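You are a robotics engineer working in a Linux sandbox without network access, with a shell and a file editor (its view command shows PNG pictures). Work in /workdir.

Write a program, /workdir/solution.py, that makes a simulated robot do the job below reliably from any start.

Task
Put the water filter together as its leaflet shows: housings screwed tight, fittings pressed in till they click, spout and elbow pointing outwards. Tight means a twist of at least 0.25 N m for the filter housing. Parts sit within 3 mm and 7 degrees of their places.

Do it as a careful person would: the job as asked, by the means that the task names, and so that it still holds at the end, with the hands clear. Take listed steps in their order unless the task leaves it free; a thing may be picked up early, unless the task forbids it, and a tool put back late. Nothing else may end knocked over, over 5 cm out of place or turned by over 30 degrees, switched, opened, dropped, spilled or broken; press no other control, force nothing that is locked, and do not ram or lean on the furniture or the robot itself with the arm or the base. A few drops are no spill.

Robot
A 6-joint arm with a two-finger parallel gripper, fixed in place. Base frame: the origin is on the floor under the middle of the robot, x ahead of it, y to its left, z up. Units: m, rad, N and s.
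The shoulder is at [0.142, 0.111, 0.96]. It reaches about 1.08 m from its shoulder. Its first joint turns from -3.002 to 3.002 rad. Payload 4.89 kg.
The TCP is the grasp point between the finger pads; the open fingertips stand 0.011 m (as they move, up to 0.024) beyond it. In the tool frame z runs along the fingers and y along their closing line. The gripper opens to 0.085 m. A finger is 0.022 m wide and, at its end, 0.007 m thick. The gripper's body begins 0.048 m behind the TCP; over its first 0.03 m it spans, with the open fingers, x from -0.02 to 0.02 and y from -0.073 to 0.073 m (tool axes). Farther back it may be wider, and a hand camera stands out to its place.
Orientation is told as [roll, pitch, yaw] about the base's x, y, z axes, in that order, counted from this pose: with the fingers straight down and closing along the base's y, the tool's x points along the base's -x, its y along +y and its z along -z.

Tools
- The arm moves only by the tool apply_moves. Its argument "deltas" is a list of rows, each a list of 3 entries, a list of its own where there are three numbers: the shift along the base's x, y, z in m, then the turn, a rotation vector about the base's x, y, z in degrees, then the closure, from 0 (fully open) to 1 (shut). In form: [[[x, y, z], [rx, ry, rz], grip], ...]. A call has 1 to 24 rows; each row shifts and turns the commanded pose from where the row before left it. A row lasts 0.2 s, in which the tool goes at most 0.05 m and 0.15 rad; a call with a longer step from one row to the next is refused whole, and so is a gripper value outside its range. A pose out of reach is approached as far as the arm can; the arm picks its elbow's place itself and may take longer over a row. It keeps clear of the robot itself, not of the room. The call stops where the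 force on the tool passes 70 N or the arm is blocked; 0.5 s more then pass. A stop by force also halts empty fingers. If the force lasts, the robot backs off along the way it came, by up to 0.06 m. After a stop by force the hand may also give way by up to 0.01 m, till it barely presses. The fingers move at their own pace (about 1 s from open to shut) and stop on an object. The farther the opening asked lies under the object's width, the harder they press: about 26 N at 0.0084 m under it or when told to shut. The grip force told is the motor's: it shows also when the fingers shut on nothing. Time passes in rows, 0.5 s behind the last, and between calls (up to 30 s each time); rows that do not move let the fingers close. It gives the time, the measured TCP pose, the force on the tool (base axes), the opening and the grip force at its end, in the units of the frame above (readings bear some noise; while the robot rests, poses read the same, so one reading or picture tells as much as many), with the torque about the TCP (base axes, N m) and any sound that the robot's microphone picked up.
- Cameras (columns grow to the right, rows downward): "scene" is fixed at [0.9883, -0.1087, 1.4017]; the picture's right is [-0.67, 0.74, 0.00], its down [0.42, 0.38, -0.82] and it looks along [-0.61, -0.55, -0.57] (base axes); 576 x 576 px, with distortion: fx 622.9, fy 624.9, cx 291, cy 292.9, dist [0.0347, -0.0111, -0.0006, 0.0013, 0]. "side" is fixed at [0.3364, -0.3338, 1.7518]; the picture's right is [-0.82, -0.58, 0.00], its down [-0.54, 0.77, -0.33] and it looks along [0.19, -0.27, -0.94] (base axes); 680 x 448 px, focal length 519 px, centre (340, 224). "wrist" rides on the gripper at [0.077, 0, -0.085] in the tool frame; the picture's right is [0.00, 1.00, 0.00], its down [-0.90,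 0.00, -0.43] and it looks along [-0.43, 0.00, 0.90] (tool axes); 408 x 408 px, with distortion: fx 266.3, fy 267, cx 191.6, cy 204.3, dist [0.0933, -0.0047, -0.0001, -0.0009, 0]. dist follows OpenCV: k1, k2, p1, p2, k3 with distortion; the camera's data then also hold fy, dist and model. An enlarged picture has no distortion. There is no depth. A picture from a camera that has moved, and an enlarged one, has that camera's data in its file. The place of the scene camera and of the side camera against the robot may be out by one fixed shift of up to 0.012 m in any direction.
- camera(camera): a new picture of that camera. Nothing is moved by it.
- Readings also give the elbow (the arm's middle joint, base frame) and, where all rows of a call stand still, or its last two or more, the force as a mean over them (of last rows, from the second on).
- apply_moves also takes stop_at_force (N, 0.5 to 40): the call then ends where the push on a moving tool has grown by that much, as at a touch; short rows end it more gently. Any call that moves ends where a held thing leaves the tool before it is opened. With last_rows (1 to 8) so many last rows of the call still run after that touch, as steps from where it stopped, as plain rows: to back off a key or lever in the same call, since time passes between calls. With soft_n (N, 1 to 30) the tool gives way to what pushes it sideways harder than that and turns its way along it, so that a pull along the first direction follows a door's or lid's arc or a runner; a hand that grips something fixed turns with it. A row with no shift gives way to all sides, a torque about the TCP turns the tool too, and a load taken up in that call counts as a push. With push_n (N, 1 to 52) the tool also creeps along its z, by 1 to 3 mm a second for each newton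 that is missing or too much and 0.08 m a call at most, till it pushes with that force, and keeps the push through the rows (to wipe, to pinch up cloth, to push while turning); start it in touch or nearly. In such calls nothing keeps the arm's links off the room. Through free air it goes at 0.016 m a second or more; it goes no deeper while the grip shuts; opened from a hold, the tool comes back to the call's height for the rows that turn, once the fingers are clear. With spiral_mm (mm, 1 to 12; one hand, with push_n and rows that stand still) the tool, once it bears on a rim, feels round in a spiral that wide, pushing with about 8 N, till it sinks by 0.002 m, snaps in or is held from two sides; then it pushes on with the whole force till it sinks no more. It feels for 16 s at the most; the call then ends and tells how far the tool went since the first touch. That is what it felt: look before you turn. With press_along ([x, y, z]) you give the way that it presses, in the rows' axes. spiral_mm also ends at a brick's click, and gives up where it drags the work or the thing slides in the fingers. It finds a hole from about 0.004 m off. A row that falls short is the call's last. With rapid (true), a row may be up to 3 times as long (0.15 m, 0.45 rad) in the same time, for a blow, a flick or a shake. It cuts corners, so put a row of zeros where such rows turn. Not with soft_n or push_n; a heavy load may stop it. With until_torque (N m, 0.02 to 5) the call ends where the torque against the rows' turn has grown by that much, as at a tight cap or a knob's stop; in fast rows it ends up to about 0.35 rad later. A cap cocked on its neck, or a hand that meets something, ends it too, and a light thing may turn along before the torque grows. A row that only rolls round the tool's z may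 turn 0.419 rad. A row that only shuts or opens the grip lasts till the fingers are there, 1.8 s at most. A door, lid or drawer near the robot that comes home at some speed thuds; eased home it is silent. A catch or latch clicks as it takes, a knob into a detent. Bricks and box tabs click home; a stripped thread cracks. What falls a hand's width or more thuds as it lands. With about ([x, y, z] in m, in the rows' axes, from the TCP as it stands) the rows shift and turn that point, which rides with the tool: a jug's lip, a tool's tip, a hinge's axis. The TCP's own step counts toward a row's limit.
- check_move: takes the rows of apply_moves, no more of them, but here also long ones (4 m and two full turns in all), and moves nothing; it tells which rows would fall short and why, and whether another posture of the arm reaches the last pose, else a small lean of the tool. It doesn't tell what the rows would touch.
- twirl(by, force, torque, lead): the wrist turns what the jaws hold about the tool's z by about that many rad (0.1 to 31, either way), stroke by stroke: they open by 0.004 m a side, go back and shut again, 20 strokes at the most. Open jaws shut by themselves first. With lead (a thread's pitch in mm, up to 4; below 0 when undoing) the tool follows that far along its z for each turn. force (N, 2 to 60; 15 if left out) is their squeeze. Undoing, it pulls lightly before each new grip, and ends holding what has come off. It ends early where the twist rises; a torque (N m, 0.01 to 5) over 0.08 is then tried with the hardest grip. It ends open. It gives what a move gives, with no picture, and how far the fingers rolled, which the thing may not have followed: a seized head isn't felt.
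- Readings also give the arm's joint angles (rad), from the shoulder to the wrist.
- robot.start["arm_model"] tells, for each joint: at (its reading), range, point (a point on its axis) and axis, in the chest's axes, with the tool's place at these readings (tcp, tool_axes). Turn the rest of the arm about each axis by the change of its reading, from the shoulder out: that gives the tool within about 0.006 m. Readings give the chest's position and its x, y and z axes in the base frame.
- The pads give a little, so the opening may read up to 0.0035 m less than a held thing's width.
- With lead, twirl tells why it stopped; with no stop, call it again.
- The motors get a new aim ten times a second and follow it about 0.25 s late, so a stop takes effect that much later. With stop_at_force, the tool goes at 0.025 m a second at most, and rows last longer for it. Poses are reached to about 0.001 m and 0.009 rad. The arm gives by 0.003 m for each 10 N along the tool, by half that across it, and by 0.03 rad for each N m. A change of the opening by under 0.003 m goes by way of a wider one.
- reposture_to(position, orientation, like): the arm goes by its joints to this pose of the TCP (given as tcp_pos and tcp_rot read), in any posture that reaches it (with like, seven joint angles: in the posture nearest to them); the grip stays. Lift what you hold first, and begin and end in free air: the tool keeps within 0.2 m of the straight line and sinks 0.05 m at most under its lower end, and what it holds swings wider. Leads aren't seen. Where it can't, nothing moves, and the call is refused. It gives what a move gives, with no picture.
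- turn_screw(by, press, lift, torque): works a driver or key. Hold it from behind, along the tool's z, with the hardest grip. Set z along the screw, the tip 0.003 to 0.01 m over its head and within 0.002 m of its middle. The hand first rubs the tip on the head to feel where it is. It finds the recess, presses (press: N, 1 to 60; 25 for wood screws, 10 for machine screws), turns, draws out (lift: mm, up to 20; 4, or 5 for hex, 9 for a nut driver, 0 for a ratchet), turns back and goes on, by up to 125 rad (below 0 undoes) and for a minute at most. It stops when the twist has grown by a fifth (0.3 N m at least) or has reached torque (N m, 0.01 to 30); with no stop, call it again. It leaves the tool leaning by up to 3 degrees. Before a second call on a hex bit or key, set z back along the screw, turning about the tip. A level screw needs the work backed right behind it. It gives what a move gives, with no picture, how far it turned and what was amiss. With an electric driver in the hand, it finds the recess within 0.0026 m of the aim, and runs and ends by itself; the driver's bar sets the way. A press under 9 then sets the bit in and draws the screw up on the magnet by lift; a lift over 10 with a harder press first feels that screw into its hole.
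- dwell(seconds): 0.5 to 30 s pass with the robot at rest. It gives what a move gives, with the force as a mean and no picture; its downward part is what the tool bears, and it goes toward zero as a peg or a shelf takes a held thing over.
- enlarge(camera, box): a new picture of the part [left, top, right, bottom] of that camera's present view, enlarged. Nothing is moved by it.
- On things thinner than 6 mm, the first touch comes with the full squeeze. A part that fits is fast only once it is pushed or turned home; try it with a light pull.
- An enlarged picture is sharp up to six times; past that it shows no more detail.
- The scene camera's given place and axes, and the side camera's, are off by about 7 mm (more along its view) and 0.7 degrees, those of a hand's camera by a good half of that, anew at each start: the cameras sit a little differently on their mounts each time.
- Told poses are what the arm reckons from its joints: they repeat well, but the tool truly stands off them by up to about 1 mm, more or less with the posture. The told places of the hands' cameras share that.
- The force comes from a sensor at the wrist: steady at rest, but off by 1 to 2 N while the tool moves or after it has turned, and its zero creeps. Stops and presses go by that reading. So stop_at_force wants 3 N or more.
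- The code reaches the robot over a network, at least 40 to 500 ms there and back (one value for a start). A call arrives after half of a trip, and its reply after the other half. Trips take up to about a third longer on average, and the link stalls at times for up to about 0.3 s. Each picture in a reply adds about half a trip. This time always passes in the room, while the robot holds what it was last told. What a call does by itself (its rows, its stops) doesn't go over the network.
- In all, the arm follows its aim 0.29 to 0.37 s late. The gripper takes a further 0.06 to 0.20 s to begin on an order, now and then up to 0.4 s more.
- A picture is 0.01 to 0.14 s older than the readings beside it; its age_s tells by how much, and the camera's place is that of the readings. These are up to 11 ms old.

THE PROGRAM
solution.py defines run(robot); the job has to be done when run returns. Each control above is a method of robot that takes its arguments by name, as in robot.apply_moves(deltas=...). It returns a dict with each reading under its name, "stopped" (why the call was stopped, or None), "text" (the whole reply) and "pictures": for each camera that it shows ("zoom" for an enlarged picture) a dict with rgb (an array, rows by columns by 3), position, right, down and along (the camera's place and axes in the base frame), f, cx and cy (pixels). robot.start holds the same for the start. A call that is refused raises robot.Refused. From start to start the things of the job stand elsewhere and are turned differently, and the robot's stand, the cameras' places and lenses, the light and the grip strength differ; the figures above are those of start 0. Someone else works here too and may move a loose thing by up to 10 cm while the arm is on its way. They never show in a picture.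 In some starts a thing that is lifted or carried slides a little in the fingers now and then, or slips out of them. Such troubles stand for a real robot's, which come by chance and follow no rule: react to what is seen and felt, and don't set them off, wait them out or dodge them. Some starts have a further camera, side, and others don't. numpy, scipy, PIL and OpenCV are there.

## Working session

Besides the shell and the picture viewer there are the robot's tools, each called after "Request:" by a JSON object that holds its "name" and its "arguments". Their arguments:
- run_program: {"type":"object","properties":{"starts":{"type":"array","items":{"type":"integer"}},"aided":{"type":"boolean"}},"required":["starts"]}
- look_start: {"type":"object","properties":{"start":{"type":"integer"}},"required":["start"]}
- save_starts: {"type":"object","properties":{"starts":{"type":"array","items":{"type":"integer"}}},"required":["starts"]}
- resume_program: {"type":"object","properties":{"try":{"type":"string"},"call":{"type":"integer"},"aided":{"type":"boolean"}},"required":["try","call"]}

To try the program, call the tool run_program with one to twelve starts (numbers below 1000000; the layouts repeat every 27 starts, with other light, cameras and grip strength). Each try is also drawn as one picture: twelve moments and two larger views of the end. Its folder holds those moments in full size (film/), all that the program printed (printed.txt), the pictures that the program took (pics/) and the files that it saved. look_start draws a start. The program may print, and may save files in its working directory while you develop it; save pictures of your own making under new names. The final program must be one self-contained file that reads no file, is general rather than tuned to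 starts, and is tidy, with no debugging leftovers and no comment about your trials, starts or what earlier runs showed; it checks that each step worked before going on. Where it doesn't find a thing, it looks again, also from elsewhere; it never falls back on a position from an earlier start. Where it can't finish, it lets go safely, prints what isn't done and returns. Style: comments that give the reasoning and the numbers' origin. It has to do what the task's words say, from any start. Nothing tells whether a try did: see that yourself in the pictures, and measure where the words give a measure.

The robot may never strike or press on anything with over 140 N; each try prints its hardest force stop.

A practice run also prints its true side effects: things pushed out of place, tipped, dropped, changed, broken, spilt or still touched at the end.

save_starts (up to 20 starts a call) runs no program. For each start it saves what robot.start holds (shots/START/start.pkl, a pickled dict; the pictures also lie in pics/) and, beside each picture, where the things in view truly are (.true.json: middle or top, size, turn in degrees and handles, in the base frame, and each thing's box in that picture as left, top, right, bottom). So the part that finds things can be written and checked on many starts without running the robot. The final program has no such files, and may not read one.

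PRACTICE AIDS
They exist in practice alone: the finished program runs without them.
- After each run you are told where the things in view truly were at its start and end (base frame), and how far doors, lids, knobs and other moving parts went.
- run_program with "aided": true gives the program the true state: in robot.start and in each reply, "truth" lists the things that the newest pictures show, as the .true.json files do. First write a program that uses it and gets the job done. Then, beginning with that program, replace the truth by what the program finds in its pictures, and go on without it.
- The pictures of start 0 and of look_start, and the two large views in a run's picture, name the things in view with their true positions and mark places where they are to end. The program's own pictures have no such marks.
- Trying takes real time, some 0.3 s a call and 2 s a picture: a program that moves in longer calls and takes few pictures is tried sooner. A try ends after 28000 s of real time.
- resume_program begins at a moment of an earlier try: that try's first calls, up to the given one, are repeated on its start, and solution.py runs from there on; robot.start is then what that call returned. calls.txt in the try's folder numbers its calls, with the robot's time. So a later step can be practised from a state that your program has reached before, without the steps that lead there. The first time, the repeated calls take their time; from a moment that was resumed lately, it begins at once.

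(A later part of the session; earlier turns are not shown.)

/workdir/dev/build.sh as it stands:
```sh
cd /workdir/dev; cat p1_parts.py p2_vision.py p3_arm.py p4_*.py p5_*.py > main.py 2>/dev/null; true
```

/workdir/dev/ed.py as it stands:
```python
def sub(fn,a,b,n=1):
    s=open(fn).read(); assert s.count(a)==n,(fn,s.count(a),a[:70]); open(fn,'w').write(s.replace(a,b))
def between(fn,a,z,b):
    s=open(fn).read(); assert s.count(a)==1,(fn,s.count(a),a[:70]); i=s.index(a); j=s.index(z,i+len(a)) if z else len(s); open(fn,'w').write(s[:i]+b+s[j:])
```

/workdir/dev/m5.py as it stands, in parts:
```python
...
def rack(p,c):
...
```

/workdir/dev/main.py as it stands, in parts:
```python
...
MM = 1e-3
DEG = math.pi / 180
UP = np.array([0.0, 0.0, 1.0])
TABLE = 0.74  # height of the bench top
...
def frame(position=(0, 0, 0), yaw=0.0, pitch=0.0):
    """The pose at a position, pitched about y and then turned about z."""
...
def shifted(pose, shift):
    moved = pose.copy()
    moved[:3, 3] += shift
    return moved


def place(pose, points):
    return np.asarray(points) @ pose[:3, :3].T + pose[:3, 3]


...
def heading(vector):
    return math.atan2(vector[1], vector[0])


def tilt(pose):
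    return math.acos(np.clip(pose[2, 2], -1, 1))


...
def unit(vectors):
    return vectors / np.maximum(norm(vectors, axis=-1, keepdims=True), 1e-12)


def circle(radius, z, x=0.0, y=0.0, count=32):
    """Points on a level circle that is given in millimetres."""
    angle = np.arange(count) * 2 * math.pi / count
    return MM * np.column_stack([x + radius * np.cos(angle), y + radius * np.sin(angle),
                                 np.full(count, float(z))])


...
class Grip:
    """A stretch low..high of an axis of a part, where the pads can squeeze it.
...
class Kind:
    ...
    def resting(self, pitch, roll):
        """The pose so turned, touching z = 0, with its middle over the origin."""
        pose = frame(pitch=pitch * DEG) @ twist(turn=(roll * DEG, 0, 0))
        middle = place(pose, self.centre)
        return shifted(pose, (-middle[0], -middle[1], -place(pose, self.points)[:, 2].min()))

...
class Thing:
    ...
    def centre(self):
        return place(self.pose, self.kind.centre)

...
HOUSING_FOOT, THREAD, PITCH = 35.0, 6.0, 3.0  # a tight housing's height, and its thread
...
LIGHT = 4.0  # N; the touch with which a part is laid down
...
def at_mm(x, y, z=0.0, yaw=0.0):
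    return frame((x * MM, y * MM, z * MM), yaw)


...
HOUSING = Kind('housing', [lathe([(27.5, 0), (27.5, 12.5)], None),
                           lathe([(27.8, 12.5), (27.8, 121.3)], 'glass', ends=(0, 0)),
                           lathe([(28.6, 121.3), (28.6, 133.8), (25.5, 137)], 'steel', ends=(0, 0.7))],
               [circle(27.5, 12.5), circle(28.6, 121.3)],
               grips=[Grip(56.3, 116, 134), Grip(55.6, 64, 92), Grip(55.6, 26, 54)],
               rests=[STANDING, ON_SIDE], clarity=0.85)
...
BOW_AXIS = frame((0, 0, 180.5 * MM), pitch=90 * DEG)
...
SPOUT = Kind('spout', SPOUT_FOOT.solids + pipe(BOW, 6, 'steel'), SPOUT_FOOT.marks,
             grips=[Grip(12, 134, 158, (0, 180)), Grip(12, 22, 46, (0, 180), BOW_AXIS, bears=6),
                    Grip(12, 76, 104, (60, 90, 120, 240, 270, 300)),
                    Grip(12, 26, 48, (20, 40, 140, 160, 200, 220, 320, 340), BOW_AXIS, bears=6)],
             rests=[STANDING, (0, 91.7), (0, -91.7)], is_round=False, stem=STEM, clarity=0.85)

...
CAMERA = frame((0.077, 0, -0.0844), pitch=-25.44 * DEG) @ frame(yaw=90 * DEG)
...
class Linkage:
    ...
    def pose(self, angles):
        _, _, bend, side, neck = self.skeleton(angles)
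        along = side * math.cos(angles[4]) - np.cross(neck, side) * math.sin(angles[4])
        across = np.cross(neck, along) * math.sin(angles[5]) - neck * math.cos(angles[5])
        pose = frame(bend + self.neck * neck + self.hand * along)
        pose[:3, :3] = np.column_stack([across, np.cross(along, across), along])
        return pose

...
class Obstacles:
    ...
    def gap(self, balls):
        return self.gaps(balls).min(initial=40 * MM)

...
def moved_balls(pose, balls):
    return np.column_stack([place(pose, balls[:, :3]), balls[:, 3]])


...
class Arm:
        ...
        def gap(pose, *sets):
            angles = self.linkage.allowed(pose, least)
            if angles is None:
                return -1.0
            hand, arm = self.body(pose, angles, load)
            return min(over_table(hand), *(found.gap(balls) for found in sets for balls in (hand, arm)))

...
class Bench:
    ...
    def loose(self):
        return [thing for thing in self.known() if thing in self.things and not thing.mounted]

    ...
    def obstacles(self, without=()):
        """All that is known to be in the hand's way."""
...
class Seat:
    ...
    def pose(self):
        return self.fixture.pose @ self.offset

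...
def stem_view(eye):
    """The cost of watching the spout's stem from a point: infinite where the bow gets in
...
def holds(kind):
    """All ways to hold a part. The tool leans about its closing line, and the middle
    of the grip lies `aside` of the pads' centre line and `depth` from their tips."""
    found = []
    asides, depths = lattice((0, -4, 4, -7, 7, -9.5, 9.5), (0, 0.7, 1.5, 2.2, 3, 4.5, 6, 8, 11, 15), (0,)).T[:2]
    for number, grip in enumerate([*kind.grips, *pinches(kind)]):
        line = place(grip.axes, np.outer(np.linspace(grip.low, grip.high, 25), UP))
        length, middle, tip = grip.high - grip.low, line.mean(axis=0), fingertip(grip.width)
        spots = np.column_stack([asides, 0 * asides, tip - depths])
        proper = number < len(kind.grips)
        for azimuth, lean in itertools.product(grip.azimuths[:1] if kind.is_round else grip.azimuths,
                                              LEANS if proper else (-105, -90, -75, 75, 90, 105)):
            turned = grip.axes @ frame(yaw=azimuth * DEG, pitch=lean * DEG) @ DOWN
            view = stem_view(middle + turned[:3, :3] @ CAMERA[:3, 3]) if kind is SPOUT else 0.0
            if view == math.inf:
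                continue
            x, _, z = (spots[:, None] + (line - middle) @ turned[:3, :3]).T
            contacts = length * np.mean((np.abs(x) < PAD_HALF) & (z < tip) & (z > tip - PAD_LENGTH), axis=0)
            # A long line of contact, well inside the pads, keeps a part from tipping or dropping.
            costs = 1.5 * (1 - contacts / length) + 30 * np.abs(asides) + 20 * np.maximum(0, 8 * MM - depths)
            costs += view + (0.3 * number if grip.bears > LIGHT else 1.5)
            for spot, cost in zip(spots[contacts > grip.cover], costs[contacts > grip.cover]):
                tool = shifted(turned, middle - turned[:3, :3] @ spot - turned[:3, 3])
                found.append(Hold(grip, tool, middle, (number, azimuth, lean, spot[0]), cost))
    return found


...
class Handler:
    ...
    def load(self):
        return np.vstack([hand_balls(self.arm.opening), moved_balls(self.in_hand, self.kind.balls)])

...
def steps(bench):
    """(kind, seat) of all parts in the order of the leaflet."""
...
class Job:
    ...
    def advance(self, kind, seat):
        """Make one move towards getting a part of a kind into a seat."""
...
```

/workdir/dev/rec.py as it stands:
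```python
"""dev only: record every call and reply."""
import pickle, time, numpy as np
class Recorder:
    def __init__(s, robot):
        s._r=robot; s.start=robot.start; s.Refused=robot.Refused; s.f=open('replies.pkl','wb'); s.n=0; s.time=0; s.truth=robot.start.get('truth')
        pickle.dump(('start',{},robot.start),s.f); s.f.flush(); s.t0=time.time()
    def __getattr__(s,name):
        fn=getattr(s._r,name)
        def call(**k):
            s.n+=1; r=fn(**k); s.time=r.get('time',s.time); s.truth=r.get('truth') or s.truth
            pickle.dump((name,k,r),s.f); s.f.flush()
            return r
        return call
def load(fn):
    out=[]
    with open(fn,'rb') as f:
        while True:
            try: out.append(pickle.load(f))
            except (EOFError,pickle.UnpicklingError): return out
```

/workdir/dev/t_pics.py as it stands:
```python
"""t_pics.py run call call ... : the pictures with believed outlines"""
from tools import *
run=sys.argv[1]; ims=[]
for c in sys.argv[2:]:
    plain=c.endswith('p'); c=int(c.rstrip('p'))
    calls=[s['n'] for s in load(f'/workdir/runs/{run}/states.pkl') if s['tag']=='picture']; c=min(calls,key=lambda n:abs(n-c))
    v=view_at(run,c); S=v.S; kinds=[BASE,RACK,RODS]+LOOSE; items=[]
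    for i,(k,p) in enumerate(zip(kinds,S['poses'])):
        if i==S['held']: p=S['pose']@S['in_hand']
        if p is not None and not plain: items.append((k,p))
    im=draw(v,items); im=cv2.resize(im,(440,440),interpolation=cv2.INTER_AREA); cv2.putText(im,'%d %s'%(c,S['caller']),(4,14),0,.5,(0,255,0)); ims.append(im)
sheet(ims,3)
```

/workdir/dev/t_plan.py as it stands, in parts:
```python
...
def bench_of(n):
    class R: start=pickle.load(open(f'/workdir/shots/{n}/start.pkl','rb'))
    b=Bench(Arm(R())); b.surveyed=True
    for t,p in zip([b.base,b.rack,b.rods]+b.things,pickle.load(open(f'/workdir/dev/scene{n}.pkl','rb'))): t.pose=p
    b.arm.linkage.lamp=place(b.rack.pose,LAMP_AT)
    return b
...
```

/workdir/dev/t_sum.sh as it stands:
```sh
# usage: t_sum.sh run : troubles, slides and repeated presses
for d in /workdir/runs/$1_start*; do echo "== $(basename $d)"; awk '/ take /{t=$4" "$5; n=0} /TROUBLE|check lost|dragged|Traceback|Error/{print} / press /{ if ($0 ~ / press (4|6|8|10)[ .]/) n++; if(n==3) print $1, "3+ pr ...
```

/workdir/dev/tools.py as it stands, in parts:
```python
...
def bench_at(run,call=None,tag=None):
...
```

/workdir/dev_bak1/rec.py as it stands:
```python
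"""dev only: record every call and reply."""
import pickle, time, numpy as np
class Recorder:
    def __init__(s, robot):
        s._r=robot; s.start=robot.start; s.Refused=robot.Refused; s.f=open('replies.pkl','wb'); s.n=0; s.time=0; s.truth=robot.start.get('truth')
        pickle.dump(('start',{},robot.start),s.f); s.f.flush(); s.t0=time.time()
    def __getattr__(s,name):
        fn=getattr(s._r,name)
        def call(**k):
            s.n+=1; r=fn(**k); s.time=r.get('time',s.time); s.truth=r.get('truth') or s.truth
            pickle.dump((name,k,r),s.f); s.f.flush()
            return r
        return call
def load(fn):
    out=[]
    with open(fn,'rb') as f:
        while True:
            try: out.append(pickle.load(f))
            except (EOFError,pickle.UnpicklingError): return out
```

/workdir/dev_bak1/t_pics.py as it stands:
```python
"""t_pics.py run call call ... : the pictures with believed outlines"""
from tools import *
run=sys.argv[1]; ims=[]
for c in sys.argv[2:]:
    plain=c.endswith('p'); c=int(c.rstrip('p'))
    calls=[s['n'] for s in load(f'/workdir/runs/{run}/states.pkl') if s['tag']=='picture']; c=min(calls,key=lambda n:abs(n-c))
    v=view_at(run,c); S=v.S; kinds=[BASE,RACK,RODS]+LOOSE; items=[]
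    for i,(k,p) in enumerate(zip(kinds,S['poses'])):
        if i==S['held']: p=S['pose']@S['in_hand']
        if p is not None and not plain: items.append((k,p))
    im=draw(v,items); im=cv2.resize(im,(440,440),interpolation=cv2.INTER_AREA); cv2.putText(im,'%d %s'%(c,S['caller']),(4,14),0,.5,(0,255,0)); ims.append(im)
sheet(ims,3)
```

```bash
cd /workdir/dev; sh t_sum.sh 028; tail -22 ../runs/028_start41/log.txt | cut -c1-200; grep -n -A14 "take inlet" ../runs/028_start42/log.txt | cut -c1-200
```

```text
== 028_start28
 475 1038 watch best 0.77 slid [0.1 -2.6 -10.0] [-2.8 -0.3 -0.2] open 12.0 
== 028_start32
 125 237 watch best 0.78 slid [-0.2 -0.1 -12.6] [0.1 0.0 0.1] open 12.0 
378 3+ presses housing cost
 575 1330 watch best 0.88 slid [-0.7 -1.4 -4.3] [-0.4 0.1 2.7] open 36.0 err[0.2 0.0 -1.4] tilt 0/1
 596 1373 watch best 0.56 slid [0.8 -0.1 -2.5] [-0.1 -4.7 -1.3] open 35.5 err[-3.9 0.7 -3.9] tilt 5/1
611 3+ presses inlet elbow
 613 1401 watch best 0.46 slid [0.3 0.0 -3.2] [-0.2 -1.5 -1.3] open 35.3 err[-7.1 1.5 -5.1] tilt 1/8
 661 1482 TROUBLE in set_in it does not go into its seat
== 028_start33
 471 1111 TROUBLE in line_up it has slid too far in the fingers
546 3+ presses inlet elbow
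== 028_start36
 191 385 TROUBLE in bring stopped in row 7: the held thing left the tool; the commanded pose is now the measured one
 488 1188 watch best 0.76 slid [2.2 1.7 -4.7] [1.9 -2.2 0.2] open 11.9 
 506 1242 dragged inlet elbow [-19.5 -33.8 -0.0] [-18.9 -31.5 0.0]
 517 1275 dragged inlet elbow [-19.5 -33.8 -0.0] [-14.8 -23.9 0.0]
567 3+ presses inlet elbow
== 028_start39
 68 124 check lost ['seal']
 68 124 TROUBLE in take a seal seems to have moved
== 028_start40
83 3+ presses seal cost
 93 162 TROUBLE in inspect it does not seem to sit right
 113 199 TROUBLE in line_up it has slid too far in the fingers
 116 205 TROUBLE in line_up it has slid too far in the fingers
 456 1072 check lost ['flush stopper']
 456 1072 TROUBLE in take a flush stopper seems to have moved
 492 1146 dragged flush stopper [19.4 33.8 0.0] [19.4 33.8 0.0]
 624 1441 watch best 0.84 slid [-1.1 -1.2 -4.4] [-0.4 0.4 3.0] open 35.7 err[-1.5 -0.2 -1.1] tilt 0/0
== 028_start41
 340 792 watch best 0.85 slid [0.2 -0.3 -4.8] [-0.2 -0.2 -0.1] open 55.5 err[0.5 0.6 -1.3] tilt 0/1
 494 1267 TROUBLE in bring stopped in row 7: the held thing left the tool; the commanded pose is now the measured one
 524 1328 TROUBLE in advance found no way to take it
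 539 1367 TROUBLE in advance found no way to take it
 554 1406 TROUBLE in advance found no way to take it
 569 1444 TROUBLE in advance found no way to take it
== 028_start42
 510 1118 TROUBLE in bring stopped in row 12: the held thing left the tool; the commanded pose is now the measured one
 655 1347 TROUBLE in advance it is nowhere to be seen
 768 1500 TROUBLE in advance it is nowhere to be seen
 885 1659 TROUBLE in advance it is nowhere to be seen
1012 1840 TROUBLE in advance it is nowhere to be seen
 478 1209   sight [-0.4 0.0]
 478 1209   inspect ok best 0.82 
 478 1209 MOUNT valve True real 1166
 483 1225 study spout True best 0.76 moved[-2.6 3.5 -2.8]
 483 1225 take spout cost 1.3 0,180,-38,0 lean 41,38 play 0.006 -> ('rack', '[156.0 0.0 6.8]')
 492 1263   hover [-0.7 0.8] open 11.8/12.0 settle [0.5 -1.3 0.1] [0.1 0.1 -0.1] score 0.90 
 494 1267 TROUBLE in bring stopped in row 7: the held thing left the tool; the commanded pose is now the measured one
 510 1298 study spout True best 0.72 moved[1.8 2.6 -0.0]
 510 1298 search; lost: []
 519 1313   base best 0.65 [0.0 0.0] 0.0 err[0.5 0.1 -0.0] tilt 0/0
 524 1328 study spout True best 0.71 moved[0.4 -1.1 -0.0]
 524 1328 TROUBLE in advance found no way to take it
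 534 1351   base best 0.64 [0.0 0.0] 0.0 err[0.5 0.1 -0.0] tilt 0/0
 539 1367 study spout True best 0.70 moved[-0.5 0.1 0.0]
 539 1367 TROUBLE in advance found no way to take it
 549 1390   base best 0.63 [0.0 0.0] 0.0 err[0.5 0.1 -0.0] tilt 0/0
 554 1406 study spout True best 0.71 moved[0.4 -0.2 -0.0]
 554 1406 TROUBLE in advance found no way to take it
 564 1428   base best 0.63 [0.0 0.0] 0.0 err[0.5 0.1 -0.0] tilt 0/0
 569 1444 study spout True best 0.70 moved[-0.3 0.0 0.0]
 569 1444 TROUBLE in advance found no way to take it
 569 1444 MOUNT spout False real 1399
192: 500 1093 take inlet elbow cost 2.4 2,90,-105,-7 lean 15,15 play 0.006 -> ('rack', '[270.2 58.5 9.4]')
193- 508 1113   hover [-0.4 -0.2] open 9.2/9.2 settle [0.6 -0.0 -0.0] [0.0 0.0 1.2] score 0.81 err[0.2 0.1 0.4] tilt 90/90
194- 510 1118 TROUBLE in bring stopped in row 12: the held thing left the tool; the commanded pose is now the measured one
195- 522 1129 search; lost: ['inlet elbow']
196- 557 1190 study inlet elbow False best 0.24 [588.4 533.2 804.3]
197- 561 1197 study inlet elbow False best 0.22 [587.9 532.4 785.2]
198- 561 1197 search; lost: ['inlet elbow']
199- 595 1240 study inlet elbow False best 0.23 [621.8 529.3 798.7]
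200- 600 1254 study inlet elbow False best 0.21 [621.1 531.7 794.0]
201- 605 1268 study inlet elbow False best 0.08 [624.9 519.2 807.0]
202- 610 1281 study inlet elbow False best 0.11 [610.5 534.7 784.3]
203- 610 1281 search; lost: ['inlet elbow']
204- 645 1332 study inlet elbow False best 0.17 [600.1 537.6 806.9]
205- 645 1332 search; lost: ['inlet elbow']
206- 655 1347   base best 0.71 [0.0 0.0] 0.0 err[-0.1 0.4 0.0] tilt 0/0
```

View /workdir/runs/028_start41/film.png

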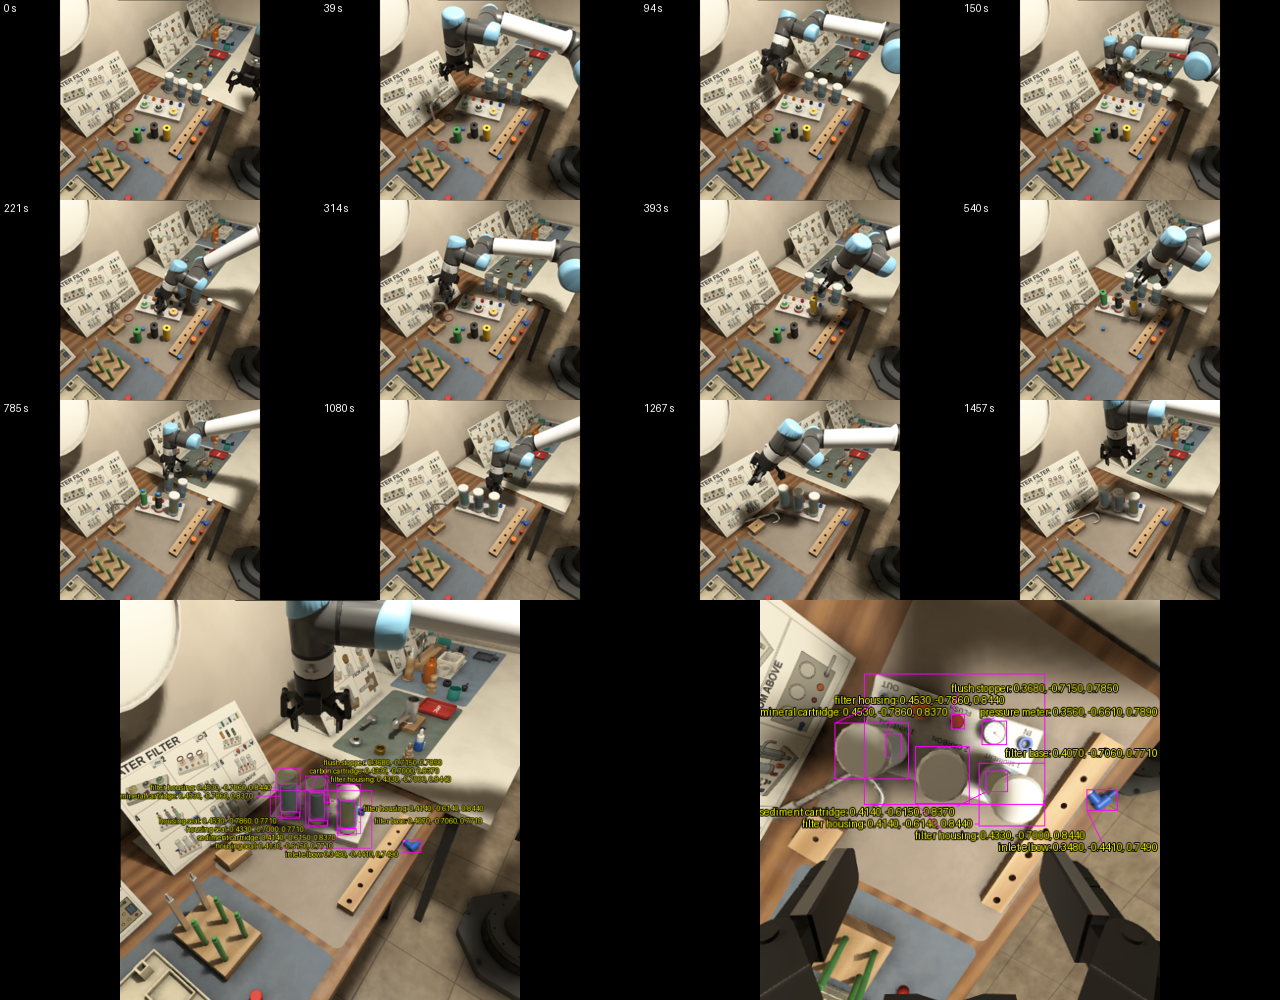

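View /workdir/runs/028_start42/film.png

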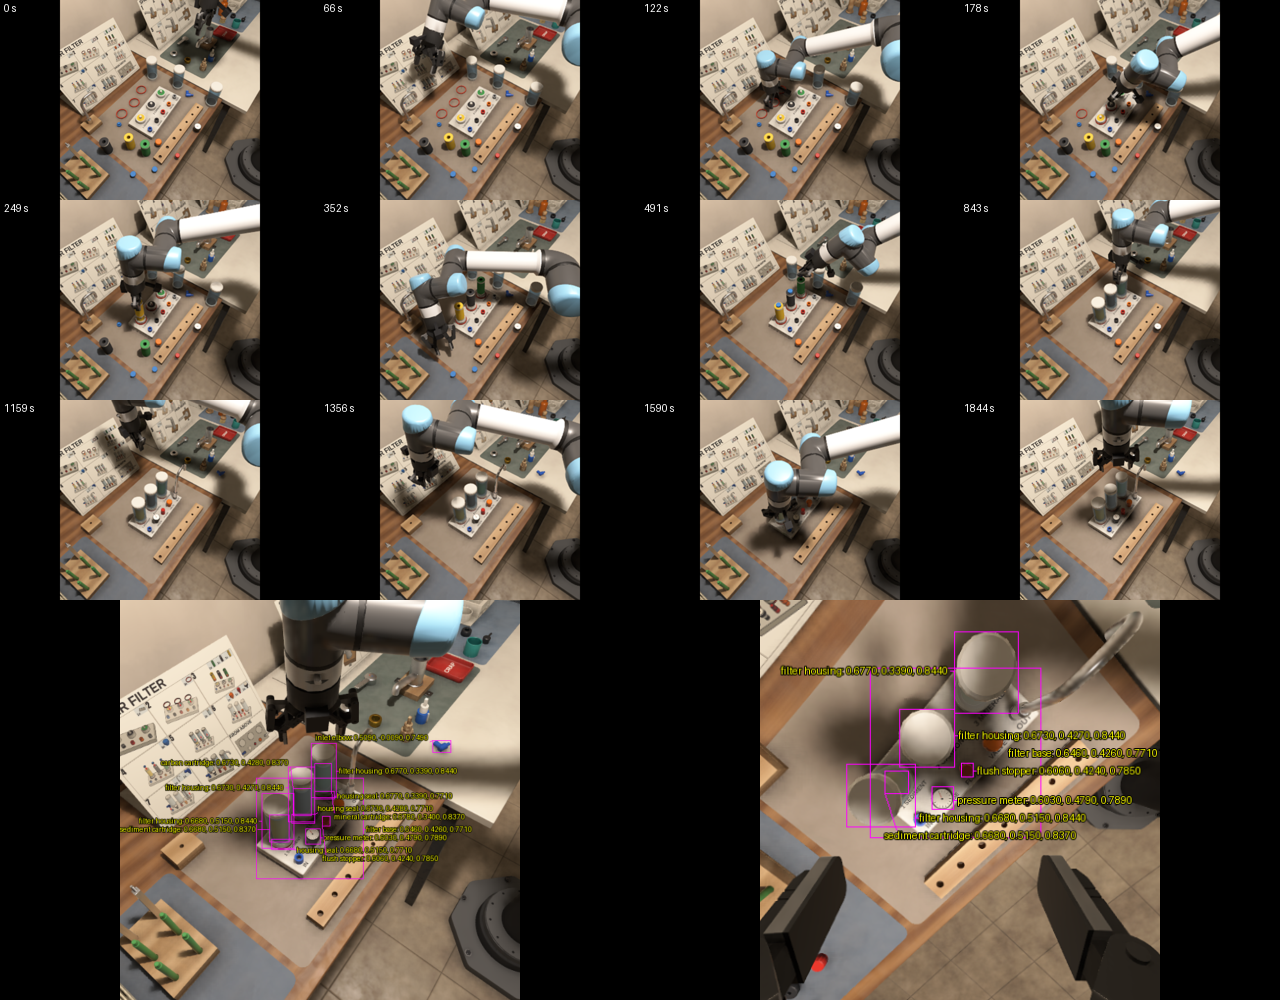

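```bash
cd /workdir/dev; cat > x.py <<'E'
from tools import *
for run,rg in (('028_start42',range(505,513)),('028_start41',range(489,497)),('028_start36',range(188,193))):
    L=load(f'/workdir/runs/{run}/replies.pkl'); print(run)
    for i in rg:
        n,k,r=L[i]
        if n=='apply_moves':
            print(i,len(k['deltas']),np.round(r['tcp_pos'],3),np.round(r['tcp_rot'],2),'%.1f'%(r['opening']*1e3),r.get('heard'),str(r['stopped'])[:30])
            if r['stopped'] and 'left' in r['stopped']: print([tuple(int(x*1e3) for x in d[0]) for d in k['deltas']])
    if '42' in run:
        for i in range(510,530):
            for t in L[i][2].get('truth') or []:
                if 'elbow' in t['name']: print(i,t['centre'])
b=bench_at('028_start42',500); print(place(inv(b.rack.pose),np.array([[.509,-.009,.749],[.572,.233,.749]])))
E
OMP_NUM_THREADS=1 python x.py; OMP_NUM_THREADS=1 python t_why.py 028_start41 524 | cut -c1-1500; OMP_NUM_THREADS=1 python t_pics.py 028_start41 499 503 507 510 521 524
```

```text
028_start42
505 1 [0.547 0.225 0.797] [ 0.   -0.26  0.63] 20.8 None None
506 17 [0.547 0.226 0.769] [ 0.   -0.26  0.63] 20.8 None None
507 1 [0.547 0.226 0.769] [ 0.   -0.26  0.63] 9.2 None None
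509 4 [0.547 0.225 0.787] [ 0.   -0.26  0.63] 9.2 None None
510 24 [0.552 0.207 0.977] [-0.02 -0.17  1.18] 0.0 thud stopped in row 12: the held th
[(0, 0, 38), (0, 0, 38), (0, 0, 38), (0, 0, 38), (0, 0, 38), (0, 0, 0), (1, -4, -1), (1, -4, -1), (0, -4, 0), (0, -4, 0), (0, -4, 0), (0, -4, 0), (0, -4, 0), (0, -4, 0), (0, -4, 0), (0, -4, 0), (0, -4, 0), (0, -4, 1), (0, -4, 1), (0, 0, 0), (0, 0, -39), (0, 0, -39), (0, 0, -39), (0, 0, -39)]
511 1 [0.551 0.208 0.977] [-0.02 -0.17  1.17] 20.8 None None
512 9 [0.545 0.314 0.926] [-0.    0.43  1.83] 20.8 None None
510 [0.506, -0.007, 0.749]
511 [0.509, -0.009, 0.749]
512 [0.509, -0.009, 0.749]
513 [0.509, -0.009, 0.749]
514 [0.509, -0.009, 0.749]
515 [0.509, -0.009, 0.749]
516 [0.509, -0.009, 0.749]
517 [0.509, -0.009, 0.749]
518 [0.509, -0.009, 0.749]
519 [0.509, -0.009, 0.749]
520 [0.509, -0.009, 0.749]
521 [0.509, -0.009, 0.749]
522 [0.509, -0.009, 0.749]
523 [0.509, -0.009, 0.749]
524 [0.509, -0.009, 0.749]
525 [0.509, -0.009, 0.749]
526 [0.509, -0.009, 0.749]
527 [0.509, -0.009, 0.749]
528 [0.509, -0.009, 0.749]
529 [0.509, -0.009, 0.749]
028_start41
489 24 [ 0.644 -0.812  0.928] [ 0.   -0.71 -0.9 ] 23.7 None None
490 12 [ 0.644 -0.812  0.909] [ 0.   -0.71 -0.9 ] 23.7 None None
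491 1 [ 0.644 -0.812  0.909] [ 0.   -0.71 -0.9 ] 11.8 None None
493 4 [ 0.644 -0.812  0.928] [ 0.   -0.71 -0.9 ] 11.8 None None
494 24 [ 0.616 -0.803  1.057] [ 0.01 -0.69 -0.96] 0.7 None stopped in row 7: the held thi
[(0, 0, 40), (0, 0, 39), (0, 0, 40), (0, 0, 0), (-23, 7, 12), (-24, 10, 10), (-25, 13, 9), (-25, 16, 7), (-26, 18, 5), (-26, 21, 3), (-26, 23, 1), (-26, 26, 0), (-26, 28, -2), (-25, 30, -4), (-25, 31, -7), (-24, 33, -9), (-23, 34, -11), (-23, 35, -14), (0, 0, 0), (0, 0, -38), (0, 0, -38), (0, 0, -38), (0, 0, 0), (0, 0, 0)]
495 1 [ 0.618 -0.803  1.062] [ 0.   -0.7  -0.96] 24.1 None None
496 20 [ 0.489 -0.784  1.062] [ 0.01  0.42 -3.13] 24.1 None None
028_start36
188 1 [ 0.84  -0.276  0.83 ] [-0.   -0.14 -0.51] 37.7 None None
190 2 [ 0.84  -0.276  0.835] [-0.   -0.14 -0.51] 37.7 None None
191 23 [ 0.802 -0.263  1.007] [-0.   -0.14 -0.51] 28.1 None stopped in row 7: the held thi
[(-7, 2, 35), (-7, 2, 35), (-7, 2, 35), (-7, 2, 34), (-7, 2, 34), (-7, 2, 35), (0, 0, 0), (-33, -32, 4), (-35, -29, 3), (-36, -25, 2), (-37, -21, 1), (-38, -18, 0), (-39, -14, -1), (-39, -10, -2), (-38, -7, -3), (-38, -3, -4), (0, 0, 0), (0, 0, -33), (0, 0, -33), (0, 0, -33), (0, 0, -33), (0, 0, 0), (0, 0, 0)]
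192 1 [ 0.802 -0.263  1.005] [-0.   -0.14 -0.51] 49.9 None None
[[0.45437485 0.01936693 0.00899998]
 [0.21245247 0.08266432 0.00899998]]
dist 0.989 tilt 91.7 rack [-156.3  337.6    8.6]
 pick 2,60 reach [-90]; 2,90 arm-housing [-60, -53]; 2,90 arm-housing/housing [-45]; 2,90 armtable [-30]; 2,90 housing [-38]; 2,90 reach -150..-75; 2,120 reach [-90]; 2,240 reach [90]; 2,270 arm-housing [53, 60]; 2,270 reach 75..150; 2,270 table [30]; 2,300 reach [90]
 put 0,0 OK -75..0; 0,0 reach 8..30; 0,180 reach -75..75; 1,0 OK -150..-105; 1,0 arm-housing [-165]; 1,0 reach [-90]; 1,180 reach 15..165; 2,60 arm-furn [-75, -60]; 2,60 head/reach [8]; 2,60 housing/itself [0]; 2,60 itself -53..-8; 2,60 reach 15..75; 2,90 head [22]; 2,90 housing/itself [8, 15]; 2,90 itself -75..0; 2,90 reach 30..75; 2,120 head/itself [-8]; 2,120 housing [30, 53]; 2,120 housing/itself [15, 22]; 2,120 itself [0, 8]; 2,120 reach -75..75; 2,240 arm-furn [60, 75]; 2,240 head/reach [-8]; 2,240 housing/itself [0]; 2,240 itself 8..53; 2,240 reach -75..-15; 2,270 head [-22]; 2,270 housing/itself [-15, -8]; 2,270 itself 0..75; 2,270 reach -75..-30; 2,300 head/itself [8]; 2,300 housing -53..-30; 2,300 housing/itself [-22, -15]; 2,300 itself [-8, 0]; 2,300 reach -75..75; 3,20 housing/itself [-165]; 3,20 itself -150..-105; 3,20 reach -90..-15; 3,40 itself -150..-105; 3,40 reach -90..-22; 3,140 arm-housing [150]; 3,140 itself 120..135; 3,140 reach 22..105; 3,160 arm-housing [165]; 3,160 itself [135, 150]; 3,160 reach 15..128; 3,200 itself 135..165; 3,200 reach 15..128; 3,220 itself 120..150; 3,220 reach 22..105; 3,320 arm-housing [-150]; 3,320 head/itself/reach [-105]; 3,320 itself -135..-120; 3,320 reach -90..-22; 3,340 arm-housing [-165]; 3,340 itself -150..-105; 3,340 reach -90..-15
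```

View /workdir/m.png

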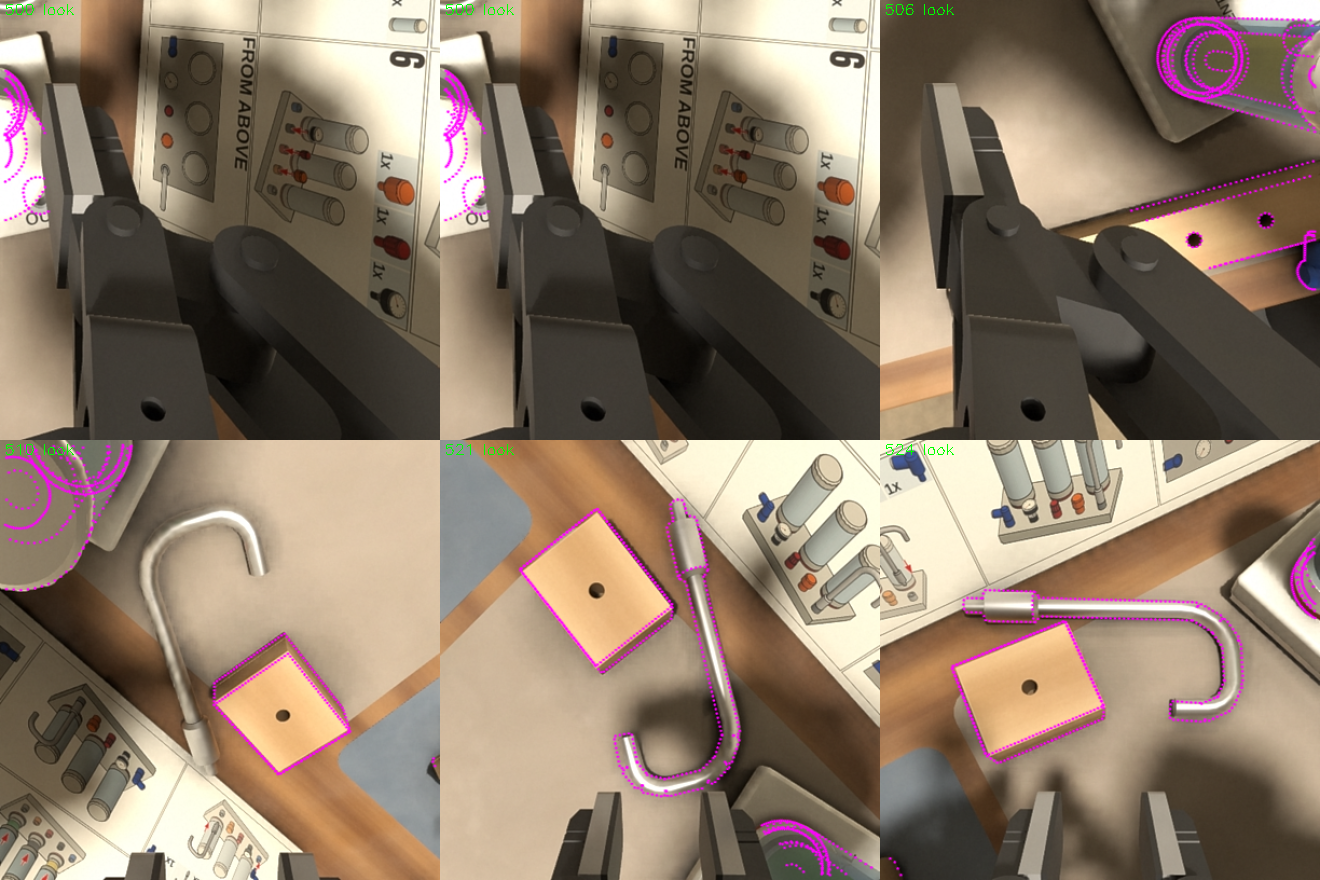

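```bash
cd /workdir/dev; grep -h "take spout" ../runs/02[4-8]*/log.txt | awk '{print $7,$9,$11}' | sort | uniq -c | sort -rn | head -30; cat > x.py <<'E'
from tools import *
import glob,re
for run in ('028_start28','028_start39','028_start36','027_start14'):
    log=open(f'/workdir/runs/{run}/log.txt').read().split('\n')
    i=[k for k,l in enumerate(log) if 'take spout' in l][-1]; c=int(log[i].split()[0]); print(log[i])
    L=load(f'/workdir/runs/{run}/replies.pkl')
    for j in range(c+4,c+24):
        n,k,r=L[j]
        if n=='apply_moves': print(j,len(k['deltas']),np.round(r['tcp_pos'],3),np.round(r['tcp_rot'],2),'%.1f'%(r['opening']*1e3),np.round(r['ft_force'],1),np.round(r['ft_torque'],3))
E
OMP_NUM_THREADS=1 python x.py | head -50
```

```text
     16 0,180,-38,0 40,38 0.006
      8 1,180,53,0 39,37 0.006
      8 0,180,-38,0 41,38 0.006
      4 0,0,0,0 2,0 0.006
      2 1,200,60,0 37,36 0.015
      2 1,180,45,0 47,45 0.006
      2 0,180,60,0 50,60 0.015
      2 0,0,22,0 24,22 0.006
      2 0,0,15,0 18,15 0.006
      2 0,0,0,0 7,0 0.015
      1 3,200,90,0 21,20 0.015
      1 3,200,90,0 21,20 0.006
      1 3,200,90,0 20,20 0.006
      1 3,200,90,-4 20,20 0.006
      1 3,20,-75,0 26,25 0.006
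      1 3,140,90,4 43,40 0.015
      1 2,90,75,0 17,75 0.006
      1 2,270,75,0 17,75 0.006
      1 2,270,-75,0 17,75 0.006
      1 1,200,90,4 21,20 0.006
      1 1,20,-75,0 26,25 0.015
      1 1,20,-75,0 26,25 0.006
      1 1,180,38,0 54,52 0.006
      1 0,20,0,-7 2,0 0.006
      1 0,160,-22,0 24,22 0.015
      1 0,0,22,7 24,22 0.006
      1 0,0,22,0 25,22 0.006
      1 0,0,22,0 23,22 0.006
      1 0,0,15,0 17,15 0.006
      1 0,0,0,10 8,0 0.015
 461 1006 take spout cost 1.3 0,0,22,0 lean 24,22 play 0.006 -> ('filter base', '[110.0 -40.0 29.0]')
466 1 [0.691 0.75  0.978] [-0.01  0.42 -2.63] 24.0 [4.5 7.2 0.7] [-0.95  0.74 -0.32]
467 24 [0.69 0.75 0.93] [-0.01  0.42 -2.63] 24.0 [ 0.4 -0.1 -0.3] [0.02 0.04 0.02]
468 13 [0.691 0.751 0.908] [-0.01  0.42 -2.63] 24.0 [-0.3  0.3  0.5] [-0.05 -0.01 -0.02]
469 1 [0.691 0.751 0.908] [-0.01  0.42 -2.63] 12.0 [-0.3  0.2  0.2] [-0.06 -0.08 -0.04]
471 4 [0.69  0.75  0.927] [-0.01  0.42 -2.63] 12.0 [ 0.   0.2 -1.2] [-0.01 -0.03 -0.04]
472 24 [0.654 0.554 1.108] [-0.02 -0.3   1.07] 12.0 [-3.2 -3.9 -0.9] [ 0.55 -0.49  0.04]
473 24 [0.521 0.393 0.955] [-0.    0.38 -1.56] 12.0 [-12.2 -10.8  -3.5] [ 1.62 -1.81 -0.32]
474 2 [0.521 0.393 0.955] [-0.    0.38 -1.56] 12.0 [-12.5 -10.9  -3.6] [ 1.66 -1.85 -0.34]
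477 6 [0.522 0.394 0.94 ] [ 0.    0.39 -1.56] 12.0 [ 0.5  0.5 -1. ] [-0.04  0.07  0.01]
478 23 [0.522 0.394 0.922] [ 0.    0.39 -1.56] 12.0 [-0.6 -0.4  0.5] [ 0.1   0.   -0.02]
479 1 [0.522 0.394 0.922] [ 0.    0.39 -1.56] 18.9 [-0.4 -0.5  0.1] [ 0.06 -0.06 -0.02]
480 8 [0.521 0.394 0.993] [ 0.    0.39 -1.56] 18.9 [ 0.  -0.3 -0.2] [ 0.05 -0.01 -0.02]
481 11 [0.501 0.438 1.043] [ 0.   -0.43 -1.3 ] 18.9 [ 1.2  0.7 -0.5] [-0.21  0.11 -0.21]
483 11 [0.407 0.525 0.834] [ 0.    0.64 -0.78] 18.9 [2.1 2.4 1.1] [-0.3   0.22  0.26]
 481 1113 take spout cost 0.7 0,0,15,0 lean 18,15 play 0.006 -> ('filter base', '[110.0 -40.0 29.0]')
486 1 [0.66  0.709 0.978] [ 0.01  0.31 -1.6 ] 23.7 [1.  8.4 4.7] [-1.36 -0.03  0.25]
487 24 [0.66 0.71 0.93] [ 0.01  0.31 -1.6 ] 23.7 [0.1 0.2 0.1] [-0.04  0.01  0.01]
488 13 [0.66  0.709 0.908] [ 0.01  0.31 -1.6 ] 23.7 [-0.1  0.1 -0.5] [ 0.02 -0.01 -0.02]
489 1 [0.66  0.709 0.908] [ 0.01  0.31 -1.6 ] 12.0 [-0.8 -0.1 -0.5] [ 0.05 -0.01 -0.02]
491 4 [0.66  0.709 0.928] [ 0.01  0.31 -1.6 ] 12.0 [ 0.   0.2 -1.5] [ 0.02 -0.01 -0.02]
492 23 [0.506 0.335 0.954] [ 0.01  0.26 -1.59] 12.0 [ 0.2 -0.2 -0.6] [0.05 0.03 0.  ]
495 6 [0.505 0.335 0.941] [ 0.    0.27 -1.59] 12.0 [ 0.2 -0.3 -0.4] [0.02 0.02 0.  ]
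496 23 [0.505 0.334 0.922] [ 0.    0.27 -1.59] 12.0 [ 0.2 -0.2  0. ] [ 0.01 -0.04 -0.02]
497 1 [0.505 0.335 0.922] [ 0.    0.27 -1.59] 18.9 [ 0.   0.2 -0.2] [-0.04 -0.01 -0.01]
498 7 [0.505 0.335 0.992] [ 0.    0.27 -1.59] 18.9 [-0.6  0.4 -0.8] [-0.02 -0.09 -0.05]
499 10 [0.504 0.38  1.044] [ 0.   -0.44 -1.57] 18.9 [-0.9  0.  -0.7] [-0.05 -0.03  0.03]
501 13 [0.443 0.52  0.834] [-0.01  0.65 -1.57] 18.9 [ 0.2 -0.1 -0.2] [0.02 0.01 0.02]
503 17 [0.44  0.614 0.876] [ 0.   -0.21  0.26] 18.9 [-0.7 -4.5 -3.3] [ 0.66 -0.07 -0.04]
 476 1159 take spout cost 1.4 0,180,-38,0 lean 40,38 play 0.006 -> ('filter base', '[110.0 -40.0 29.0]')
481 1 [ 0.743 -0.355  0.977] [-0.01 -0.69  0.78] 23.5 [-1.3  1.4 -0.1] [-0.19 -0.18 -0.21]
482 24 [ 0.743 -0.355  0.928] [-0.01 -0.69  0.77] 23.5 [-0.4  0.1  0.1] [-0.02 -0.03 -0.03]
483 12 [ 0.743 -0.355  0.909] [-0.01 -0.69  0.77] 23.5 [0.  0.  0.1] [-0.01  0.01  0.  ]
484 1 [ 0.743 -0.355  0.909] [-0.   -0.69  0.77] 11.9 [0.  0.6 0.2] [0.03 0.08 0.01]
486 4 [ 0.743 -0.356  0.928] [-0.01 -0.69  0.77] 11.9 [ 0.3  0.1 -0.6] [-0.01  0.03  0.  ]
487 22 [ 0.388 -0.398  0.956] [-0.   -0.66  0.78] 11.9 [ 0.1  0.1 -0.5] [0.   0.02 0.  ]
490 5 [ 0.387 -0.398  0.946] [ 0.   -0.6   0.78] 11.9 [ 0.3 -0.1 -0.6] [0.02 0.03 0.01]
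491 23 [ 0.388 -0.397  0.926] [ 0.   -0.6   0.78] 11.9 [1.9 1.4 0.6] [-0.02  0.05  0.  ]
492 1 [ 0.387 -0.397  0.926] [ 0.   -0.6   0.78] 18.8 [ 0.3  0.  -0.4] [0.03 0.   0.  ]
493 7 [ 0.387 -0.397  0.995] [ 0.   -0.6   0.78] 18.8 [ 0.1  0.1 -0.6] [ 0.02 -0.02 -0.01]
494 7 [ 0.302 -0.456  1.044] [-0.   -0.44  0.52] 18.8 [ 0.5 -0.3 -0.8] [0.08 0.03 0.03]
496 17 [ 0.563 -0.108  0.834] [0.   0.65 0.79] 18.8 [ 1.3 -1.4 -0.1] [ 0.23  0.21 -0.15]
498 24 [ 0.43  -0.242  0.834] [-0.01  0.65 -2.36] 18.8 [ 3.4 -3.4 -1.4] [0.53 0.35 0.56]
499 1 [ 0.43  -0.242  0.834] [-0.01  0.65 -2.36] 18.8 [ 3.7 -3.  -1.9] [0.51 0.36 0.56]
 520 1227 take spout cost 0.6 0,0,-8,4 lean 2,8 play 0.015 -> ('filter base', '[110.0 -40.0 29.0]')
526 1 [ 0.286 -0.471  0.966] [-0.02 -0.02  1.59] 41.9 [0.7 1.7 0.4] [-0.27 -0.07  0.2 ]
527 24 [ 0.286 -0.471  0.918] [-0.02 -0.02  1.59] 41.9 [ 0.2  0.3 -0.1] [-0.05  0.03  0.01]
528 11 [ 0.286 -0.47   0.9  ] [-0.02 -0.02  1.59] 41.9 [ 0.1 -0.3  0.1] [0.04 0.02 0.  ]
529 1 [ 0.286 -0.47   0.9  ] [-0.02 -0.02  1.59] 12.2 [ 0.1 -0.5  0. ] [0.06 0.02 0.  ]
531 4 [ 0.286 -0.468  0.919] [-0.02 -0.02  1.59] 12.2 [-0.4 -0.5 -0.7] [ 0.09 -0.06 -0.03]
```

```bash
cd /workdir/dev; cat > x.py <<'E'
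from ed import *
sub('p1_parts.py',"""                    Grip(12, 26, 48, (20, 40, 140, 160, 200, 220, 320, 340), BOW_AXIS, bears=6)],
""","""                    Grip(12, 26, 48, (20, 40, 140, 160, 200, 220, 320, 340), BOW_AXIS, bears=6),
                    # These serve to fetch a spout that lies where its middle is hard to get at.
                    Grip(12, 130, 156, (90, 270), bears=LIGHT), Grip(12, 24, 50, (90, 270), BOW_AXIS, LIGHT),
                    Grip(12, 140, 160, (90, 270), at_mm(71, 0), LIGHT), Grip(12, 52, 76, (90, 270), bears=LIGHT)],
""")
sub('p4_b_plan.py',"""            view = stem_view(middle + turned[:3, :3] @ CAMERA[:3, 3]) if kind is SPOUT else 0.0
""","""            watched = kind is SPOUT and grip.bears > LIGHT
            view = stem_view(middle + turned[:3, :3] @ CAMERA[:3, 3]) if watched else 0.0
""")
E
python x.py; sh build.sh
cat > t_drop.py <<'E'
"""kinematic dry run of the recovery for parts lying at random places: t_drop.py seed count kindname..."""
from t_plan import *
import main
class FakeHandler:
    def __init__(s,b): s.b=b; s.log=[]; s.aim=np.eye(4)
    def take(s,t,m): s.t=t; s.move=m; s.log.append(t.kind.name.split()[-1][:4]+'%d(%.0f)'%(m.hold.family[0],m.cost))
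    def bring(s): pass
    def set_in(s): pass
    def screw(s): pass
    def let_go(s,end):
        t=s.t; p=end.pose; t.pose=p
        if t.kind.is_round and 1.8<tilt(p)<2.2: t.pose=frame((*t.centre[:2],TABLE),heading(p[:3,2]))@t.kind.resting(90,0)
    def shove(s,t,tool,stroke): s.log.append('shove'); t.pose=shifted(t.pose,stroke-.004*unit(stroke))
def job_of(b):
    j=Job.__new__(Job); j.bench,j.arm,j.handler=b,b.arm,FakeHandler(b); b.confirm=lambda t:None; b.follow_base=lambda:None; j.inspect=lambda *a:None
    return j
def scene(n,name,rng):
    b=bench_of(n); S=list(steps(b)); idx=rng.choice([i for i,(k,_) in enumerate(S) if name in k.name])
    for k,seat in S[:idx]:
        t=[t for t in b.loose() if t.kind is k][0]; t.pose=shifted(seat.pose,-THREAD*MM*UP*(k is HOUSING)); t.mounted=True
    kind,seat=S[idx]; t=[t for t in b.loose() if t.kind is kind][0]; ob=b.obstacles([t]); start=t.centre
    while True:
        a=start+(seat.pose[:3,3]-start)*rng.uniform(0,.6)+rng.normal(0,.07,3); a[2]=TABLE
        x,y,_=place(inv(b.rack.pose),a)
        if not(-.45<x<.4 and -.075<y<.39): continue
        rests=kind.rests[kind is SPOUT:]; rest=rests[rng.integers(len(rests))] if rng.random()<.3 else kind.lying[rng.integers(len(kind.lying))] if kind.lying else rests[0]
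        if kind.stem and abs(rest[2,2]-1)<.01: continue
        p=frame(a,rng.uniform(0,7))@rest; gap=lambda p:ob.gap(moved_balls(p,kind.balls))
        if gap(p)<0: continue
        if rng.random()<.6:
            d=unit(np.cross(p[:3,2],UP))*rng.choice([-1,1]) if kind.is_round and abs(p[2,2])<.5 else circle(1000,0,count=36)[rng.integers(36)]
            for k in range(60 if kind.is_round else 20):
                q=shifted(p,.002*d)
                if gap(q)<0 or place(inv(b.rack.pose),place(q,kind.centre))[1]<-.075: break
                p=q
        t.pose=p; return b,t,seat
def dry(b,t,seat):
    j=job_of(b); j.choose=lambda k,s:t
    for k in range(8):
        try: j.advance(t.kind,seat)
        except Trouble as e: return False,j.handler.log+[str(e)]
        if seat.filled: return True,j.handler.log
    return False,j.handler.log+['loop']
if __name__=='__main__':
    s0,cnt=int(sys.argv[1]),int(sys.argv[2])
    for name in sys.argv[3:]:
        ok=0; T=time.time()
        for sd in range(s0,s0+cnt):
            rng=np.random.default_rng(sd); n=STARTS[sd%12]; b,t,seat=scene(n,name,rng); info='%s sd%d L%d rack%s d%.2f tilt%.0f'%(name,sd,n,np.round(place(inv(b.rack.pose),t.centre)[:2]*1e3).astype(int),norm((t.centre-b.arm.linkage.shoulder)[:2]),tilt(t.pose)/DEG)
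            t0=time.time(); r,log=dry(b,t,seat); ok+=r
            if not r or 'shove' in log or time.time()-t0>60: print('OK  ' if r else 'FAIL',info,' '.join(log),'%ds'%(time.time()-t0),flush=True)
        print(name,ok,'of',cnt,'%ds'%(time.time()-T),flush=True)
E
export OMP_NUM_THREADS=1; (timeout 560 python t_drop.py 0 36 spout > d1.txt 2>&1 &) ; timeout 560 python t_drop.py 0 36 housing cartridge > d2.txt 2>&1; sleep 5; cat d1.txt d2.txt
```

```text
Traceback (most recent call last):
  File "/workdir/dev/t_drop.py", line 49, in <module>
    rng=np.random.default_rng(sd); n=STARTS[sd%12]; b,t,seat=scene(n,name,rng); info='%s sd%d L%d rack%s d%.2f tilt%.0f'%(name,sd,n,np.round(place(inv(b.rack.pose),t.centre)[:2]*1e3).astype(int),norm((t.centre-b.arm.linkage.shoulder)[:2]),tilt(t.pose)/DEG)
                                                             ~~~~~^^^^^^^^^^^^
  File "/workdir/dev/t_drop.py", line 21, in scene
    kind,seat=S[idx]; t=[t for t in b.loose() if t.kind is kind][0]; ob=b.obstacles([t]); start=t.centre
                        ~~~~~~~~~~~~~~~~~~~~~~~~~~~~~~~~~~~~~~~~^^^
IndexError: list index out of range
Traceback (most recent call last):
  File "/workdir/dev/t_drop.py", line 49, in <module>
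    rng=np.random.default_rng(sd); n=STARTS[sd%12]; b,t,seat=scene(n,name,rng); info='%s sd%d L%d rack%s d%.2f tilt%.0f'%(name,sd,n,np.round(place(inv(b.rack.pose),t.centre)[:2]*1e3).astype(int),norm((t.centre-b.arm.linkage.shoulder)[:2]),tilt(t.pose)/DEG)
                                                             ~~~~~^^^^^^^^^^^^
  File "/workdir/dev/t_drop.py", line 21, in scene
    kind,seat=S[idx]; t=[t for t in b.loose() if t.kind is kind][0]; ob=b.obstacles([t]); start=t.centre
                        ~~~~~~~~~~~~~~~~~~~~~~~~~~~~~~~~~~~~~~~~^^^
IndexError: list index out of range
```

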